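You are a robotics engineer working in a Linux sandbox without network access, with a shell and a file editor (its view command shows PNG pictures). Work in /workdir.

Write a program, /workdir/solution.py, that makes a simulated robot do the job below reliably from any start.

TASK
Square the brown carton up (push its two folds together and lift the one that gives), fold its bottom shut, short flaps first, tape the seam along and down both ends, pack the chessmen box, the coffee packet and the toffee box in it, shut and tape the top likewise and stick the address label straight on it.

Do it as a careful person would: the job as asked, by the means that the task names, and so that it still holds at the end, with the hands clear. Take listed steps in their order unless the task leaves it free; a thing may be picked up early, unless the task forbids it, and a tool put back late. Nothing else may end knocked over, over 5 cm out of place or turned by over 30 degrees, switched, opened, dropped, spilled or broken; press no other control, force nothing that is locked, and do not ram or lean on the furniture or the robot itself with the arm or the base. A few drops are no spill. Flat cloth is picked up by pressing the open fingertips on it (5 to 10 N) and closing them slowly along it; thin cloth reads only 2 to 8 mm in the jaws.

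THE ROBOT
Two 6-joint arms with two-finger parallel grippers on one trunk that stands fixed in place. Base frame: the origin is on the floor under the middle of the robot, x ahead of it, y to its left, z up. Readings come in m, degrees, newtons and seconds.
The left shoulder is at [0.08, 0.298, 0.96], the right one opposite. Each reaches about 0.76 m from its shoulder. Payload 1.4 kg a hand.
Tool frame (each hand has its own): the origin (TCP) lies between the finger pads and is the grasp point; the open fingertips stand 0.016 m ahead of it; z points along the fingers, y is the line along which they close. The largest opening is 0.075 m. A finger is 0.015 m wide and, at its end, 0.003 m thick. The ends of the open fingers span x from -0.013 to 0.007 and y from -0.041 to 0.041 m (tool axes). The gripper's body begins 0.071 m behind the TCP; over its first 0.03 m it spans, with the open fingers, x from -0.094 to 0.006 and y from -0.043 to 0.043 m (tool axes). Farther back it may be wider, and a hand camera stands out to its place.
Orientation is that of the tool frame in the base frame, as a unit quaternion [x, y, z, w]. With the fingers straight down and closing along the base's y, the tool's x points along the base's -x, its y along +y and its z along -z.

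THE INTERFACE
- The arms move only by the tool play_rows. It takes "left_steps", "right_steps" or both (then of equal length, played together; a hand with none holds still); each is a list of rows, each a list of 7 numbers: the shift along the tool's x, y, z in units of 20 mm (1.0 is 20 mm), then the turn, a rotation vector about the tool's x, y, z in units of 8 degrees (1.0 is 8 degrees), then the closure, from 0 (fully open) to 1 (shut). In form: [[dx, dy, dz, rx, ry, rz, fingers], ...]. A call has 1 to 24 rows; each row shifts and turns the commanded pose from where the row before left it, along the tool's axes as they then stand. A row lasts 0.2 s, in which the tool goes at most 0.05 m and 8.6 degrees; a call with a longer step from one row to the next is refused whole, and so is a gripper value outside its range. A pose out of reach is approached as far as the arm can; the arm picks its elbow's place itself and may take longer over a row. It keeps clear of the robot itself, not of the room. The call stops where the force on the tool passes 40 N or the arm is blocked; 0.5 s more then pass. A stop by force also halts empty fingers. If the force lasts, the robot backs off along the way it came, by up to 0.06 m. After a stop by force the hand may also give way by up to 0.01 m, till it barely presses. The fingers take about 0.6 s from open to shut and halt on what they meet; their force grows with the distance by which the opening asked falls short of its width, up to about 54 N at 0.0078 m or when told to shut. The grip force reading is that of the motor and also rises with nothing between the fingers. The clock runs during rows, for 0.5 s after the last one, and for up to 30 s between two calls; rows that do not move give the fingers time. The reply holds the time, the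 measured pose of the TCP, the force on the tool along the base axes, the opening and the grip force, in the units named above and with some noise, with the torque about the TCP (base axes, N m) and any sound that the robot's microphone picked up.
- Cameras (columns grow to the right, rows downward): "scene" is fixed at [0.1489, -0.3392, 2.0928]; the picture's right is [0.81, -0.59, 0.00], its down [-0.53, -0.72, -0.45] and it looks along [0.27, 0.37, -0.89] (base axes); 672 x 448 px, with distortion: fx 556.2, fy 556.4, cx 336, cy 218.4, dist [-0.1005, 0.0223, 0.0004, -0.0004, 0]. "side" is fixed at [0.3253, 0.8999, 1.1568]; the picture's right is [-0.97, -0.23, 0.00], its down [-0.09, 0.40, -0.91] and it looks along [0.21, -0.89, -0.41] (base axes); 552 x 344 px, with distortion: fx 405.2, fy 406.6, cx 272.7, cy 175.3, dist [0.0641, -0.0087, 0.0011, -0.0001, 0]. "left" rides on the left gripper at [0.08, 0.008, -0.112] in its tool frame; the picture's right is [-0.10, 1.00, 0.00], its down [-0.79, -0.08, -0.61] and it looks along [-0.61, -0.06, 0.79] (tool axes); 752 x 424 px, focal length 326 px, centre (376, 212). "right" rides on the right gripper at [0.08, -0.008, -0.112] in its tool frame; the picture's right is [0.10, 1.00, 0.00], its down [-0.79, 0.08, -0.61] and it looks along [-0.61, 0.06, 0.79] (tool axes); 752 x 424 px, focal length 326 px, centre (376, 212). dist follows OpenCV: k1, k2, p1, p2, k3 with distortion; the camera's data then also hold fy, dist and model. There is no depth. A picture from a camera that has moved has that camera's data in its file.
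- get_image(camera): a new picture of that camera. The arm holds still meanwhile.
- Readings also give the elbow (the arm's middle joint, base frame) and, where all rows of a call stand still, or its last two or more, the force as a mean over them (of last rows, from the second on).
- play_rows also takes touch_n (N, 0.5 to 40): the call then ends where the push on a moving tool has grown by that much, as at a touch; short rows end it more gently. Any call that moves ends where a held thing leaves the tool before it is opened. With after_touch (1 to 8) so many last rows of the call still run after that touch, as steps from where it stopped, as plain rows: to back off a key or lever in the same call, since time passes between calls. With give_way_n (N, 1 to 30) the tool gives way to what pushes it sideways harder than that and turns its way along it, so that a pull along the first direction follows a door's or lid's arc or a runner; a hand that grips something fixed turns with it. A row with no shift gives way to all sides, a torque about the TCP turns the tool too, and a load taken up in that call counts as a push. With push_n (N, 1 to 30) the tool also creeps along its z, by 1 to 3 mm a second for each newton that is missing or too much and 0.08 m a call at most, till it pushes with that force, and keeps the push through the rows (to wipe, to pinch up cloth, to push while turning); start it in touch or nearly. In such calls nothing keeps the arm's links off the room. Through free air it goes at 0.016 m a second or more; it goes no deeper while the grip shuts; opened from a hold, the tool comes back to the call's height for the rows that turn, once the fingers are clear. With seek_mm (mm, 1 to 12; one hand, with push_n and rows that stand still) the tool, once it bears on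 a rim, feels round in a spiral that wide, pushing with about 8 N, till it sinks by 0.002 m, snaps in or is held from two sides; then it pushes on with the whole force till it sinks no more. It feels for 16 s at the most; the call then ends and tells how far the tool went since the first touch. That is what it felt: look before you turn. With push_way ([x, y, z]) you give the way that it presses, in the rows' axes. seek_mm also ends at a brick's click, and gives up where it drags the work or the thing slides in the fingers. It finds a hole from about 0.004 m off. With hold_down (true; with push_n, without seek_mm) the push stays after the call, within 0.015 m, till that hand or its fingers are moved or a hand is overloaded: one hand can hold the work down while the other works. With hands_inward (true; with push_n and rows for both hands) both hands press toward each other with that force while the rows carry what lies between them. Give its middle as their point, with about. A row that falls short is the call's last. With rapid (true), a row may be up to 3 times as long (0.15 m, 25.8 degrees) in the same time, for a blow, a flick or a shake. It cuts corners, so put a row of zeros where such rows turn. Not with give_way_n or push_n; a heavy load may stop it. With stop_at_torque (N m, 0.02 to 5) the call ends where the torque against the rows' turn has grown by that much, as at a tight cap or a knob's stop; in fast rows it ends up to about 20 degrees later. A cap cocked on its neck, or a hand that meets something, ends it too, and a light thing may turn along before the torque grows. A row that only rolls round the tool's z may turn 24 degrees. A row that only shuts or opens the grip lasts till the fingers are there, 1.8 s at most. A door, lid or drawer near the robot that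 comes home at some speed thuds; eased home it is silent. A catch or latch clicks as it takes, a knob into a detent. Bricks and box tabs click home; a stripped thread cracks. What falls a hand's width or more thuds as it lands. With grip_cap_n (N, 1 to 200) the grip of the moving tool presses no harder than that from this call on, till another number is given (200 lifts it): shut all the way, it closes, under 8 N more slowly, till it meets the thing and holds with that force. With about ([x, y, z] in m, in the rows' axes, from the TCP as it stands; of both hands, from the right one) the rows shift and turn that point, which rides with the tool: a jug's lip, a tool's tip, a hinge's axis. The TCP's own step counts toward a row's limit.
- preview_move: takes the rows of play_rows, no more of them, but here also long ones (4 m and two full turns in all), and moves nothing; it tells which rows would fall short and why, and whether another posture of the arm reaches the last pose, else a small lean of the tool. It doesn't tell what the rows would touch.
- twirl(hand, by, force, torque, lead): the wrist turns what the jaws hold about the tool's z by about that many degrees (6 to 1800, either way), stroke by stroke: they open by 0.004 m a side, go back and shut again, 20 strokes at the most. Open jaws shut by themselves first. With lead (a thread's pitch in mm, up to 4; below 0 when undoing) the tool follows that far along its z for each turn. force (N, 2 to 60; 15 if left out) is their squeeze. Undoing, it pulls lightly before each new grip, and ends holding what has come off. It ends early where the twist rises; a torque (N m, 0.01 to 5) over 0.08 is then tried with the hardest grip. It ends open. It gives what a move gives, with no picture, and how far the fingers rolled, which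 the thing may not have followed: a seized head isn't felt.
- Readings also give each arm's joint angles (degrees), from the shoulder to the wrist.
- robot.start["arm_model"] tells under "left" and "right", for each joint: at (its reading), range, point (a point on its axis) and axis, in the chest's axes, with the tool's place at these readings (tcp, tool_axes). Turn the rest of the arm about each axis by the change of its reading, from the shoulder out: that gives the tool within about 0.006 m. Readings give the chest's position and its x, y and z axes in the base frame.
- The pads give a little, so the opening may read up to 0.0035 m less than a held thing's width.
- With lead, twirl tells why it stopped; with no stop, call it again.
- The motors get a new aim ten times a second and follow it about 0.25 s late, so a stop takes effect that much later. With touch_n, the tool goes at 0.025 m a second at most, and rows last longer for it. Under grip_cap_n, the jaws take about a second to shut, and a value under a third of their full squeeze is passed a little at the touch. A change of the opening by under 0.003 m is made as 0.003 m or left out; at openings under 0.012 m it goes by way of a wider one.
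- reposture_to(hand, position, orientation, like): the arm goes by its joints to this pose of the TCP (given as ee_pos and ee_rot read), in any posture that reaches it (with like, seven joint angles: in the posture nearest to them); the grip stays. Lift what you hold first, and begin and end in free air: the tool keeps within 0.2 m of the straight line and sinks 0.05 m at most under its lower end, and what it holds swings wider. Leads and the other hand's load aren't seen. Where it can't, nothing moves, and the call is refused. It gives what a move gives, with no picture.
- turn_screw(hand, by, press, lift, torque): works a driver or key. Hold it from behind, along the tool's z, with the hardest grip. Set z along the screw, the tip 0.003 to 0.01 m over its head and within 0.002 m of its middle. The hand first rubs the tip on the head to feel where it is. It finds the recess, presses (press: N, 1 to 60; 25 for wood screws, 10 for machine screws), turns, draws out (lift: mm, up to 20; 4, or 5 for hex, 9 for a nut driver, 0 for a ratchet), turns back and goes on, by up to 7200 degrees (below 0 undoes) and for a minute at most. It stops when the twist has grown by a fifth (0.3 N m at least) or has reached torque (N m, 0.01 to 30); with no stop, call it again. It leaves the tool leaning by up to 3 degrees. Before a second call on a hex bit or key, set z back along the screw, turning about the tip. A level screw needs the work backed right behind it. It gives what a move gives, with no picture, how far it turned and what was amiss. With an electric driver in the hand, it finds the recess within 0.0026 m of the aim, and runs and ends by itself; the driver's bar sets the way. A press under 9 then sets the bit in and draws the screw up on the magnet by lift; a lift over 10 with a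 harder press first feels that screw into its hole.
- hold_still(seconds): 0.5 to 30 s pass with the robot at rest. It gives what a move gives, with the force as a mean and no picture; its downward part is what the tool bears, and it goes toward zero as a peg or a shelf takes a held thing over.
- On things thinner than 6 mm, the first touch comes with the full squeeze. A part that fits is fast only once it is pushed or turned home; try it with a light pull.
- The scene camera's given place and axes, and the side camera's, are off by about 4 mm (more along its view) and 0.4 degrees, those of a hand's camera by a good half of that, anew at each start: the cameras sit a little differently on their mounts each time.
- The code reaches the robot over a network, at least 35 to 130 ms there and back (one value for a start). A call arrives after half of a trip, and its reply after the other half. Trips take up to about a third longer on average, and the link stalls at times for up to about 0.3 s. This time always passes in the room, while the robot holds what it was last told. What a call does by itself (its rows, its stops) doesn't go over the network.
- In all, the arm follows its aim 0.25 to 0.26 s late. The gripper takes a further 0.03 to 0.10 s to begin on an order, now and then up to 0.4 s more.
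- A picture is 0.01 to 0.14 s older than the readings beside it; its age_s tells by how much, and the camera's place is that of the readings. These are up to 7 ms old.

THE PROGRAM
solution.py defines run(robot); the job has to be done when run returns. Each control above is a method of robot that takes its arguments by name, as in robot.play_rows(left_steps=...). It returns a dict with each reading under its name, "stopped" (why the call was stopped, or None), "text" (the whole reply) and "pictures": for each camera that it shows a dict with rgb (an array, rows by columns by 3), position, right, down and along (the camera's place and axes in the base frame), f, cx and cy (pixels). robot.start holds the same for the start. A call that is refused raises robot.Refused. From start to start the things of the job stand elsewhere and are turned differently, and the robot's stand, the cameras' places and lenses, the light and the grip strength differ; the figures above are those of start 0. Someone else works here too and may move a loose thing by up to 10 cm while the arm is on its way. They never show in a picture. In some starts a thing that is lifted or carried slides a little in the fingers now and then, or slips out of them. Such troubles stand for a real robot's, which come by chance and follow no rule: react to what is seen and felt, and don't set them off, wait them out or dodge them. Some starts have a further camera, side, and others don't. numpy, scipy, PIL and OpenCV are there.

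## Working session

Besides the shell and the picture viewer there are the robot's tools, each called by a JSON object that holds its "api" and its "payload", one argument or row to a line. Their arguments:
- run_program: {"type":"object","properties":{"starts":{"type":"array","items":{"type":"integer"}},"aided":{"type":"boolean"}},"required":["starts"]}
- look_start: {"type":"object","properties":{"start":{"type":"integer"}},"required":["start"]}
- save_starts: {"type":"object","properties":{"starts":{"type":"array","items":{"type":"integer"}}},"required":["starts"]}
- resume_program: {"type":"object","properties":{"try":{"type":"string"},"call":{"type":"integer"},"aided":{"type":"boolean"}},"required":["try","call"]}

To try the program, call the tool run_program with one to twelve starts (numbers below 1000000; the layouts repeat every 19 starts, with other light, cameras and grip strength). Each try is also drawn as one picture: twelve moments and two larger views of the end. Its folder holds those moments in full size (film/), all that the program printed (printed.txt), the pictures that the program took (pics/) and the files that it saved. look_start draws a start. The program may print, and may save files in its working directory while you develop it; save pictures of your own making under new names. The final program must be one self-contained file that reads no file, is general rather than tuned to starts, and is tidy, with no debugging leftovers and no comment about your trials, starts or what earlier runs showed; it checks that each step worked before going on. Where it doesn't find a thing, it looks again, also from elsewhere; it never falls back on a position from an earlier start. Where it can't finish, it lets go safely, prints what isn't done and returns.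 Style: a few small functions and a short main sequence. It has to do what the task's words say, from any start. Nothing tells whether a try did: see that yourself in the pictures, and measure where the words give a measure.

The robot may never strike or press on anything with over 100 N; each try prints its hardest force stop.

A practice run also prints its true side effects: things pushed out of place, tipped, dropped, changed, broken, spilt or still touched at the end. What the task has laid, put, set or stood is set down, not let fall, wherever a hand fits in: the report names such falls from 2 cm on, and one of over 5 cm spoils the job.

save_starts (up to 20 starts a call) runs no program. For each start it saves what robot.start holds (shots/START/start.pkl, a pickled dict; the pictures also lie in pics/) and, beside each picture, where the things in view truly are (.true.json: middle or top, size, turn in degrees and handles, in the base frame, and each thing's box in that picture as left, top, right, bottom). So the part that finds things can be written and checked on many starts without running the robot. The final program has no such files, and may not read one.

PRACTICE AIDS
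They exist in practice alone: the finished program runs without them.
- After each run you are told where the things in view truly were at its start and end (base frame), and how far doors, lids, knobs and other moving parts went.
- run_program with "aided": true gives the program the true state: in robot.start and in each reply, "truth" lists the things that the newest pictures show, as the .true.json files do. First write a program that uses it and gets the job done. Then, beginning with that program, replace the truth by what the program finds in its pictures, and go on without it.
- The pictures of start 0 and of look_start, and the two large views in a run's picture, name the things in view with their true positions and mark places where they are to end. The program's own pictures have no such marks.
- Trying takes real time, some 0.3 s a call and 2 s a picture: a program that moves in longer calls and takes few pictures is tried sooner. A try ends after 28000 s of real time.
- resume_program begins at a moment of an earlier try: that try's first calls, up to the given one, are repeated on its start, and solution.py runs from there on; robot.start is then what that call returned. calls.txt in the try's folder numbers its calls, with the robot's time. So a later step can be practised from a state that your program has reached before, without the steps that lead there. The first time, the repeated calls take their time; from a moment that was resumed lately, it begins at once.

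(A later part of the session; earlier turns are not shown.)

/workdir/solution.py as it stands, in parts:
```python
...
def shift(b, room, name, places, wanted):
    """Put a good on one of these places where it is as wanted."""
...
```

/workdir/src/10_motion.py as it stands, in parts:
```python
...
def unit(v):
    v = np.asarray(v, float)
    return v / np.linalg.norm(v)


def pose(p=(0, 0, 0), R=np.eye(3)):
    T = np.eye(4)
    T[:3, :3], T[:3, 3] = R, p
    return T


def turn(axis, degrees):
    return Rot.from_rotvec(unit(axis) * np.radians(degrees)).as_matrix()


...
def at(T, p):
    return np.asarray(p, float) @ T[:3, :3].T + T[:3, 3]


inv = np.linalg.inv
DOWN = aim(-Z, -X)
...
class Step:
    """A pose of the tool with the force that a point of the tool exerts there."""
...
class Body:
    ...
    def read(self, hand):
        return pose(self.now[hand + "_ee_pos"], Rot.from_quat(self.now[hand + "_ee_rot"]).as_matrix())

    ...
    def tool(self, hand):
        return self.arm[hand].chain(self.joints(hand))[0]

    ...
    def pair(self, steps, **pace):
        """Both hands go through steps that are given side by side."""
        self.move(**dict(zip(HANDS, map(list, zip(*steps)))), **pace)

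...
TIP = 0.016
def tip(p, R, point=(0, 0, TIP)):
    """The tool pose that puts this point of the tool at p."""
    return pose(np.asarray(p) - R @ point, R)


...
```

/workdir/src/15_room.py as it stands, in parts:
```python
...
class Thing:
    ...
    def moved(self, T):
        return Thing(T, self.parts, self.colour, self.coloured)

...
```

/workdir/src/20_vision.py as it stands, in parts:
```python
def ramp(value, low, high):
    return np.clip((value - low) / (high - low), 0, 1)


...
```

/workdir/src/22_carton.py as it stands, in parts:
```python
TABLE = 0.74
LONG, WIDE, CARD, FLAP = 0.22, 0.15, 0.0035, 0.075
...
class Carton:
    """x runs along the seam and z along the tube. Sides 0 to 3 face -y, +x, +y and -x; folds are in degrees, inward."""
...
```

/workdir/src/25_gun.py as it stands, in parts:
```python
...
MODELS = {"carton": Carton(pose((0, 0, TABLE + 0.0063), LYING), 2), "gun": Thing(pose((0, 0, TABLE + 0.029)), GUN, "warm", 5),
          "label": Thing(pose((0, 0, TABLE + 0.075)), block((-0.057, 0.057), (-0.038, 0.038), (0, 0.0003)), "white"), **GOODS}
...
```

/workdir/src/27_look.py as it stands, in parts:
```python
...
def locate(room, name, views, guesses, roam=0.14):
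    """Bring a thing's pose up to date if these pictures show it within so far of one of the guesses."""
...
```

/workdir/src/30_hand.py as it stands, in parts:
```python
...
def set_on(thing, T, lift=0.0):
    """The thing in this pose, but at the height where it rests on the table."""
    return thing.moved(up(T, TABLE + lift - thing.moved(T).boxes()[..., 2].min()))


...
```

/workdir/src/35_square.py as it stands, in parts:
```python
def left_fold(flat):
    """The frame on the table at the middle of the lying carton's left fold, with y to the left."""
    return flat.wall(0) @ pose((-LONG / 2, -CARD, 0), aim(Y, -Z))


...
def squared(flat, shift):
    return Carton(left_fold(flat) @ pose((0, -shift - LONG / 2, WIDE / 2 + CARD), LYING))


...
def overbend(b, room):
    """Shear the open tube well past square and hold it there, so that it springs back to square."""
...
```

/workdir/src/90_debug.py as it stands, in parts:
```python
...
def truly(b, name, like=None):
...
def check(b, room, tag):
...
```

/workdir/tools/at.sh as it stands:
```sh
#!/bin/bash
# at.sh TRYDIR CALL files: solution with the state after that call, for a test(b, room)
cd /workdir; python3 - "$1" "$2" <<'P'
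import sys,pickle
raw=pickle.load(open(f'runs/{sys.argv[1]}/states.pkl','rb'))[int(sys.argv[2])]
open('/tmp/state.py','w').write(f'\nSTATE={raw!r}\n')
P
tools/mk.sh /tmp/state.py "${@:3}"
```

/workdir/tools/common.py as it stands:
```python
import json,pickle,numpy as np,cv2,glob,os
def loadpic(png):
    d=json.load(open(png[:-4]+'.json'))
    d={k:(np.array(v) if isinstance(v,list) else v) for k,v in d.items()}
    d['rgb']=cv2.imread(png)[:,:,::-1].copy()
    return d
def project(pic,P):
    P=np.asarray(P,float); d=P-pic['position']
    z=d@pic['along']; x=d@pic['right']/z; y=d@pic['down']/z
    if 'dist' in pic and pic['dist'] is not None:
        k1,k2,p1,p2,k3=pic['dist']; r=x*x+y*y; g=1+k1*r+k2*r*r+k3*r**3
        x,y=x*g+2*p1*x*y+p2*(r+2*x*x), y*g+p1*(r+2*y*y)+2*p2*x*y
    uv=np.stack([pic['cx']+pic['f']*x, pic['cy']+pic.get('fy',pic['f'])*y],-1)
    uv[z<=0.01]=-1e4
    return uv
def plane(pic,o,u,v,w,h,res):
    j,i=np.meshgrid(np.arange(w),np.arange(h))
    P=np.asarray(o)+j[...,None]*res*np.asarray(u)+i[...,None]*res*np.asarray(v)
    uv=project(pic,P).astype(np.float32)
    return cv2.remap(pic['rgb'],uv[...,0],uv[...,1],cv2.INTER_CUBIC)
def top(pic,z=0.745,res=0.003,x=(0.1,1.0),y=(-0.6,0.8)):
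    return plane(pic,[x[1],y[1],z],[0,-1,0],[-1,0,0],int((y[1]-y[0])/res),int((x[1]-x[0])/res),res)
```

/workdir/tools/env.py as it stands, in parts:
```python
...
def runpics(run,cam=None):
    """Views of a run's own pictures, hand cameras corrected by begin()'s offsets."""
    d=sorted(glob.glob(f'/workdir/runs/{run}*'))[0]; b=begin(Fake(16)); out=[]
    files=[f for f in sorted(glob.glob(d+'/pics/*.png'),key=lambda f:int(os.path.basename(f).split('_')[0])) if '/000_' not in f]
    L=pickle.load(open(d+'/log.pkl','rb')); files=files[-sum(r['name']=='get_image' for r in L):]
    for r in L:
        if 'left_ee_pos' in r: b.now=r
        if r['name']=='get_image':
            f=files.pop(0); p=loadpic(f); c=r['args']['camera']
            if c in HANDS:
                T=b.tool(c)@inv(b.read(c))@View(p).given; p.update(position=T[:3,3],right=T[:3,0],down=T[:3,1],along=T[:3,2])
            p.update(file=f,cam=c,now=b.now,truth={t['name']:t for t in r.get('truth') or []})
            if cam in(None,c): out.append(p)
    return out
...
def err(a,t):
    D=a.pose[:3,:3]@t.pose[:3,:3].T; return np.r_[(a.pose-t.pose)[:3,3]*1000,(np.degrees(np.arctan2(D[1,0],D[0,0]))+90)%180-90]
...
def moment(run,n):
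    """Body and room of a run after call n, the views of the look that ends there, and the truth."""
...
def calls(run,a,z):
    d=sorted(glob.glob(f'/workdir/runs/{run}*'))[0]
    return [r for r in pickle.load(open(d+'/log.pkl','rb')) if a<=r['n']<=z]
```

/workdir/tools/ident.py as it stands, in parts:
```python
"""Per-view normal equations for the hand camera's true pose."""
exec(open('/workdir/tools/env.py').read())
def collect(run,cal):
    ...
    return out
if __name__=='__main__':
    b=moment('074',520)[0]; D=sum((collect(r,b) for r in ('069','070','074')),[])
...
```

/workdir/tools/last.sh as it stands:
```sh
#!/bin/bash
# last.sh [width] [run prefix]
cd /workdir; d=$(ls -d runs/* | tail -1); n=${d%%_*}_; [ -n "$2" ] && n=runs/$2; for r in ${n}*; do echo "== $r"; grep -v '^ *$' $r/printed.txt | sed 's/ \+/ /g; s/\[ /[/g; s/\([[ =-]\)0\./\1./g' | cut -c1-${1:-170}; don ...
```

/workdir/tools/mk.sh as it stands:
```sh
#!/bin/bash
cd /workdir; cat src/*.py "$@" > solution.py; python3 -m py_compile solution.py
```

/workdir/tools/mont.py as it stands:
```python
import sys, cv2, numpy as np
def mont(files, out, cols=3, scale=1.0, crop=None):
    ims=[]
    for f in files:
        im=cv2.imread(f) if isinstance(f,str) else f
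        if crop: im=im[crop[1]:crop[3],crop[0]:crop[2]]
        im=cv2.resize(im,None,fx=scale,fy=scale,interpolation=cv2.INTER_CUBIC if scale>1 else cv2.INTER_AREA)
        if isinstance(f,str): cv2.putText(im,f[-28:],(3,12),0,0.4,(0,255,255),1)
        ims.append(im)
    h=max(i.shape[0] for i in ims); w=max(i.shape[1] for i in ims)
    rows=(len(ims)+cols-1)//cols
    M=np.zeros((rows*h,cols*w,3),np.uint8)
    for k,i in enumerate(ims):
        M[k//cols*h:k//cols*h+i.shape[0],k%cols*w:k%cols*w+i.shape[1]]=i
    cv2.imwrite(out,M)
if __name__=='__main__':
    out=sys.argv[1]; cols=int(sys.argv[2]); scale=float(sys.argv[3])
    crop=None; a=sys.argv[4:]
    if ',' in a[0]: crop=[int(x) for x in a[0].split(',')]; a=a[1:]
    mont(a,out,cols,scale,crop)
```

```bash
cd /workdir; cat > exp/q2.py <<'E'

OUTER = (0, -0.0375, TIP)


def at_folds(flat, angle, shift=0.0, force=0.0, away=0.0, height=0.0, catch=0.0):
    F, a, y = left_fold(flat), np.radians(angle), -shift * ramp(angle, flat.angle + 28, 100)
    across = np.array([0, LONG + WIDE * np.cos(a), -WIDE * np.sin(a)])
    left = tip((0, y + 0.002 + away, 0.01 * ramp(angle, 14, 36) + height), turn(X, -32) @ DOWN, (0, -0.003, TIP))
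    right = tip((0, y - away, height + catch) - across, turn(X, 30) @ DOWN, OUTER)
    push = force * F[:3, :3] @ unit(across)
    return Step(F @ left, -push - 3 * Z * (force > 0 and angle < 14)), Step(F @ right, push, OUTER)


def test(b, room):
    def state(tag):
        t = truly(b, "carton", flat)
        T = {t["name"]: t for t in b.robot.truth}
        a = next(T[n]["now"] for n in ("brown carton left wall", "brown carton right wall") if n in T)
        P = at(inv(left_fold(t)), [at(b.tool("left"), (0, -0.003, TIP)), at(b.tool("right"), OUTER)])
        d = np.linalg.norm(P[0] - P[1])
        P[1] -= (0, -LONG - WIDE * np.cos(np.radians(a)), WIDE * np.sin(np.radians(a)))
        print(f"{tag} a={a} z={(P[:, 2] * 1000).round(1)} d={d * 1000:.1f}", end=" | ")
        return a, d

    for dz in (-0.002, 0.002, 0, None):
        flat = room.things["carton"]
        t = truly(b, "carton", flat)
        if t:
            flat = Carton(pose((-0.003, 0, 0)) @ set_on(flat, t.pose).pose, 2)
        f = partial(at_folds, flat)
        b.closure.update(left=1, right=0)
        b.pair([f(2, 0, 0, 0.012, 0.03), f(2, 0, 0, 0.01, -0.001, -0.008)], speed=0.05, rest=1)
        z0 = at(b.tool("right"), OUTER)[2]
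        want, catch = z0 + 0.0072 + (dz or 0), 0.0
        print("\n", dz, "table", round((z0 - TABLE) * 1000, 1), end=" ")
        for away in (0.01, 0.008, 0.005):
            b.pair([f(2, 0, 0, away, -0.001, catch)], speed=0.04)
            miss = want - at(b.tool("right"), OUTER)[2]
            catch += miss
            print(round(miss * 1000, 1), end=" ")
        catch -= 0.001
        print("catch", round(catch * 1000, 1))
        b.pair([f(2, 0, 0, 0, 0, catch), f(2, 0, 6, 0, 0, catch)], speed=0.04)
        if state("6N")[1] > 0.355:
            if dz is not None:
                for force in (8, 11, 14, 18, 23):
                    b.pair([f(5, 0, force, 0, 0, catch)], rest=1)
                    a, d = state(f"{force}N")
                    if a > 3.5 or d < 0.345:
                        break
            else:
                for stage in (((6, 8),), ((7, 22),), ((12, 20), (16, 17)), ((20, 14), (30, 8)), ((40, 6), (50, 5)), ((60, 5), (70, 4), (80, 4)), ((90, 4), (100, 4))):
                    b.pair([f(angle, 0.08, force, 0, 0, catch - 0.0065 * ramp(angle, 12, 50)) for angle, force in stage], speed=0.07)
                    state(stage[-1])
                    print()
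                room.things["carton"] = squared(flat, 0.08)
                overbend(b, room)
                check(b, room, "end")
                return
        b.pair([f(2.5, 0, 6, 0, 0, catch), f(2, 0, 3, 0, 0, catch), f(2, 0, 0, 0.012, 0.002, catch), f(2, 0, 0, 0.012, 0.03)], speed=0.06)
E
tools/at.sh 075_start34 106 exp/q2.py
```

```text
(no output)
```

{"api": "resume_program", "payload": {
  "try": "075_start34",
  "call": 106,
  "aided": true
}}

```text
start 34: the program ran to its end; ended at 303 s after 46 calls; force stops 0; side effects: none; picture: runs/077_start34/film.png
truly, at the start (base frame, m): brown carton middle [0.361, 0.16, 0.742], turned -94.0 degrees; chessmen box middle [0.568, -0.094, 0.761], turned 19.0 degrees; brown carton inside top [0.316, 0.163, 0.818], turned -94.0 degrees; coffee packet middle [0.734, -0.145, 0.76], turned -36.0 degrees; toffee box middle [0.624, 0.149, 0.757], turned 42.0 degrees; address label middle [0.431, -0.261, 0.815], turned -95.0 degrees; brown carton left bottom flap middle [0.278, 0.201, 0.748], turned to 0.0 degrees (shut 90.0, open 0.0); brown carton front bottom flap middle [0.272, 0.166, 0.742], turned to 0.0 degrees (shut 90.0, open 0.0); brown carton left wall middle [0.363, 0.195, 0.748], turned to 2.0 degrees (shut 90.0, open 0.0); brown carton back bottom flap middle [0.262, 0.016, 0.751], turned to 0.0 degrees (shut 90.0, open 0.0); brown carton back wall middle [0.351, 0.01, 0.751], turned to 178.0 degrees (shut 90.0, open 0.0); brown carton left top flap middle [0.448, 0.19, 0.748], turned to 0.0 degrees (shut 90.0, open 0.0); brown carton front top flap middle [0.449, 0.154, 0.742], turned to 0.0 degrees (shut 90.0, open 0.0); label feeder middle [0.457, -0.264, 0.777], turned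 -95.0 degrees; brown carton right wall middle [0.349, -0.025, 0.744], turned to 2.0 degrees (shut 90.0, open 0.0); brown carton back top flap middle [0.44, 0.005, 0.751], turned to 0.0 degrees (shut 90.0, open 0.0)
truly, at the end (base frame, m): brown carton middle [0.402, 0.105, 0.742], turned -93.0 degrees; chessmen box middle [0.568, -0.094, 0.761], turned 19.0 degrees; brown carton inside top [0.357, 0.107, 0.818], turned -93.0 degrees; coffee packet middle [0.734, -0.145, 0.76], turned -36.0 degrees; toffee box middle [0.624, 0.149, 0.757], turned 42.0 degrees; address label middle [0.431, -0.261, 0.815], turned -95.0 degrees; brown carton back wall middle [0.402, 0.111, 0.895], turned to 87.5 degrees (shut 90.0, open 0.0); brown carton back top flap middle [0.491, 0.106, 0.895], turned to 0.0 degrees (shut 90.0, open 0.0); brown carton back bottom flap middle [0.313, 0.116, 0.895], turned to 0.0 degrees (shut 90.0, open 0.0); brown carton right wall middle [0.396, -0.004, 0.819], turned to 92.5 degrees (shut 90.0, open 0.0); brown carton right top flap middle [0.481, -0.008, 0.819], turned to -0.0 degrees (shut 90.0, open 0.0); brown carton right bottom flap middle [0.311, 0.001, 0.819], turned to -0.0 degrees (shut 90.0, open 0.0); brown carton left wall middle [0.408, 0.22, 0.819], turned to 92.5 degrees (shut 90.0, open 0.0); brown carton left top flap middle [0.493, 0.214, 0.819], turned to 1.3 degrees (shut 90.0, open 0.0); brown carton front top flap middle [0.49, 0.1, 0.742], turned to 0.0 degrees (shut 90.0, open 0.0); brown carton left bottom flap middle [0.323, 0.224, 0.819], turned to 0.0 degrees (shut 90.0, open 0.0)
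truly, parts that move: brown carton left bottom flap turns from 90 (shut) to 0 (open) degrees: 0 at the start, 0 to 0 on the way, 0 at the end; brown carton front bottom flap turns from 90 (shut) to 0 (open) degrees: 0 at the start, 0 to 0 on the way, 0 at the end; brown carton left wall turns from 90 (shut) to 0 (open) degrees: 2 at the start, 2 to 135 on the way, 92.5 at the end; brown carton back bottom flap turns from 90 (shut) to 0 (open) degrees: 0 at the start, 0 to 0 on the way, 0 at the end; brown carton back wall turns from 90 (shut) to 0 (open) degrees: 178 at the start, 45 to 178 on the way, 87.5 at the end; brown carton left top flap turns from 90 (shut) to 0 (open) degrees: 0 at the start, 0 to 3.6 on the way, 1.3 at the end; brown carton front top flap turns from 90 (shut) to 0 (open) degrees: 0 at the start, 0 to 0 on the way, 0 at the end; brown carton right wall turns from 90 (shut) to 0 (open) degrees: 2 at the start, 2 to 135 on the way, 92.5 at the end
```

```bash
cd /workdir; tools/last.sh 260
```

```text
== runs/077_start34
 -.002 table .8 1.9 -.0 -1.2 catch -.4
6N a=2.0 z=[3.3 2.1] d=362.2 | 8N a=2.0 z=[2.7 2.2] d=360.6 | 11N a=2.0 z=[3.1 3. ] d=359.1 | 14N a=2.0 z=[3.3 3.3] d=356.6 | 18N a=5.1 z=[3.8 3.4] d=354.0 | 
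 .002 table .4 6.1 .6 -1.1 catch 4.6
6N a=2.0 z=[1.3 6.7] d=362.3 | 8N a=2.0 z=[1.6 7.1] d=360.9 | 11N a=2.0 z=[1.3 7.8] d=358.9 | 14N a=4.9 z=[1.7 7.8] d=356.9 | 
 0 table .5 3.8 .2 -.2 catch 2.8
6N a=2.0 z=[2.9 4.9] d=361.6 | 8N a=2.8 z=[3.9 4.2] d=360.1 | 11N a=4.8 z=[3.1 4.9] d=358.1 | 
 None table .1 5.0 -.2 -.8 catch 3.0
6N a=2.0 z=[2.2 3.8] d=362.6 | (6, 8) a=2.0 z=[2.1 5. ] d=361.1 | 
(7, 22) a=8.2 z=[2.9 5.7] d=351.3 | 
(16, 17) a=16.1 z=[3. 4.9] d=351.8 | 
(30, 8) a=29.6 z=[3.7 4.3] d=349.1 | 
(50, 5) a=46.9 z=[3.3 4.1] d=334.3 | 
(80, 4) a=79.5 z=[1.7 2.6] d=284.2 | 
(100, 4) a=108.8 z=[-1.8 3.9] d=231.0 | 
 on top #147 [.411 .137 .816] yaw=-92.8 z=.00 a=104 un=[0 0 0 2] ov=[0 0 0 0] | l [0 1 1] 1d F=[-1 0 -1] o=.0 | r [9 1 4] 3d F=[-2 -1 15] o=74.9 
 over #150 [.405 .158 .797] yaw=-93.2 z=-.00 a=135 un=[0 0 0 1] ov=[0 0 0 0] | r [0 -1 -4] 1d F=[2 2 9] o=74.9 
 end #152 [.402 .108 .819] yaw=-93.0 z=-.00 a=93 un=[0 0 0 1] ov=[0 0 0 0] | r [1 0 -2] 0d F=[1 0 -1] o=74.9 
```

```bash
cd /workdir
cat > tools/bench.py <<'E'
"""Vision benchmark on recorded looks: bench.py RUNS NAMES [stride] [far]"""
exec(open('/workdir/tools/env.py').read())
import time
def looks(run):
    L=calls(run,0,9999); out=[]; k=0
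    first=min(pickle.load(open(f,'rb'))['n'] for f in glob.glob(sorted(glob.glob(f'/workdir/runs/{run}*'))[0]+'/state[1-9]*.pkl'))
    for r,nx in zip(L,L[1:]+[{'name':''}]):
        k=k+1 if r['name']=='get_image' else 0
        if k>=3 and nx['name']!='get_image' and r['n']>first: out.append(r['n'])
    return out
if __name__=='__main__':
  stride=int(sys.argv[3]) if len(sys.argv)>3 else 1; far=len(sys.argv)>4
  R={}; rng=np.random.default_rng(0)
  def report(room,name,thing,met,tries): global last; last=thing,met,tries
  for run in sys.argv[1].split(','):
    run='075_start'+run if len(run)<4 else run; shift=None
    for n in looks(run)[::stride]:
        b,room,V,T=moment(run,n)
        if shift is None: shift=pose((room.things['carton'].pose-truly(b,'carton',room.things['carton']).pose)[:3,3]*(1,1,0))
        for name in list(room.things):
            t=name in MODELS and truly(b,name,room.things[name])
            if t and name!='carton': room.things[name]=t.moved(shift@t.pose)
        for name in list(room.things):
            if name not in MODELS or not any(name.startswith(a) for a in sys.argv[2].split(',')) or name in [h[0] for h in room.held.values()]: continue
            t=truly(b,name,room.things[name])
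            if not t: continue
            t=t.moved(shift@t.pose); keep=room.things[name]
            if abs(set_on(t,t.pose).pose[2,3]-t.pose[2,3])>0.005 or 0.02<abs(t.pose[2,2])<0.98 or abs(t.pose[2,0])>0.03: continue
            g=keep.moved(pose(t.pose[:3,3]*(1,1,0)+keep.pose[2,3]*Z+turn(Z,rng.uniform(0,360))@X*(0.08 if far else 0.006),turn(Z,rng.normal()*(15 if far else 2))@t.pose[:3,:3]))
            t0=time.time(); ok=locate(room,name,V,[g]); room.things[name]=keep
            e=err(last[0],t); R.setdefault(name,[]).append((np.hypot(*e[:2]),abs(e[3]),last[1],ok,time.time()-t0,f'{run[-2:]}#{n}'))
  for name,r in R.items():
    A=np.array([x[:5] for x in r],float); ok=A[:,3]>0
    print(name,len(A),'missed',(~ok).sum(),'mm',np.percentile(A[ok,0],(50,90,100)).round(1),'deg',np.percentile(A[ok,1],(50,90,100)).round(1),'met',np.percentile(A[ok,2],(10,50)).round(2),'t',A[:,4].mean().round(2))
    print('   ',*[f'{x[5]}:{x[0]:.0f}mm/{x[1]:.0f}d/{x[2]:.2f}' for x in r if not x[3] or x[0]>8 or x[1]>4][:12])
E
(python3 tools/bench.py 20,25,28 ca,ch,co,to,gu,la 2 > /tmp/b1 2>&1 &  python3 tools/bench.py 22,29,34 ca,ch,co,to,gu,la 2 > /tmp/b2 2>&1; wait); cat /tmp/b1 /tmp/b2
```

```text
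carton 48 missed 0 mm [0.7 2.7 3.4] deg [0.2 1.4 1.7] met [0.56 0.79] t 0.53
   
gun 47 missed 1 mm [ 6.4 11.  74.6] deg [ 1.8  4.3 31.4] met [0.45 0.58] t 0.91
    20#145:9mm/3d/0.32 20#182:8mm/2d/0.51 20#761:8mm/1d/0.55 25#150:75mm/31d/0.43 28#97:13mm/5d/0.51 28#111:12mm/4d/0.58 28#125:11mm/4d/0.49 28#139:13mm/5d/0.57 28#151:11mm/4d/0.50
chessmen box 33 missed 0 mm [2.5 5.5 7.1] deg [1.3 3.3 3.8] met [0.69 0.74] t 0.05
   
coffee packet 39 missed 0 mm [ 2.7  6.1 75.8] deg [0.7 3.4 4. ] met [0.73 0.96] t 0.06
    20#158:2mm/4d/0.79 28#85:76mm/0d/0.36
toffee box 42 missed 1 mm [ 3.5  5.8 12. ] deg [1.  5.5 7.3] met [0.4  0.55] t 0.17
    20#128:8mm/0d/0.32 20#583:2mm/5d/0.47 25#70:1mm/5d/0.43 25#86:5mm/5d/0.53 25#98:1mm/6d/0.41 25#110:1mm/5d/0.42 25#124:1mm/6d/0.42 25#138:0mm/5d/0.39 25#150:2mm/7d/0.40 28#69:3mm/7d/0.45 28#85:12mm/0d/0.48 28#97:3mm/7d/0.43
carton 55 missed 0 mm [2.3 3.3 7.2] deg [0.3 0.9 2.8] met [0.67 0.75] t 0.35
   
gun 58 missed 0 mm [ 3.9  8.1 15.8] deg [1.2 3.7 8.3] met [0.5  0.66] t 0.66
    22#88:8mm/0d/0.56 22#104:8mm/0d/0.61 29#101:9mm/2d/0.44 29#171:7mm/4d/0.52 34#98:14mm/6d/0.53 34#134:9mm/4d/0.42 34#171:8mm/4d/0.55 34#207:8mm/1d/0.54 34#229:16mm/8d/0.56 34#243:11mm/4d/0.51
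chessmen box 48 missed 1 mm [ 3.1  5.8 11.6] deg [1.3 3.7 6.7] met [0.37 0.62] t 0.14
    22#385:12mm/6d/0.60 29#482:4mm/2d/0.32 34#122:5mm/4d/0.75 34#158:6mm/7d/0.71 34#193:3mm/4d/0.58
coffee packet 51 missed 0 mm [ 1.4  3.7 18.6] deg [2.1 3.3 4.1] met [0.67 0.88] t 0.05
    22#104:11mm/0d/0.62 22#385:15mm/1d/0.80 22#438:19mm/0d/0.67 34#243:1mm/4d/0.69
toffee box 53 missed 2 mm [3.5 6.  7.5] deg [1.4 4.2 5.2] met [0.53 0.63] t 0.12
    22#201:6mm/4d/0.00 22#256:6mm/1d/0.00 29#73:1mm/5d/0.45 29#89:4mm/5d/0.40 29#248:3mm/5d/0.58 29#326:3mm/4d/0.59 29#352:4mm/4d/0.63 34#171:3mm/5d/0.71 34#207:3mm/4d/0.74
```

```bash
cd /workdir; ls; wc -l src/*; cat tools/mk.sh
```

```text
__pycache__
exp
old
pics
runs
shots
solution.py
src
start0
tools
v
  298 src/10_motion.py
  199 src/15_room.py
  170 src/20_vision.py
   72 src/22_carton.py
   28 src/25_gun.py
  172 src/27_look.py
   97 src/30_hand.py
   91 src/35_square.py
  105 src/40_handle.py
  112 src/45_fold.py
   93 src/50_tape.py
   94 src/55_goods.py
  104 src/60_label.py
   52 src/70_places.py
   68 src/80_main.py
  149 src/90_debug.py
 1904 total
#!/bin/bash
cd /workdir; cat src/*.py "$@" > solution.py; python3 -m py_compile solution.py
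```

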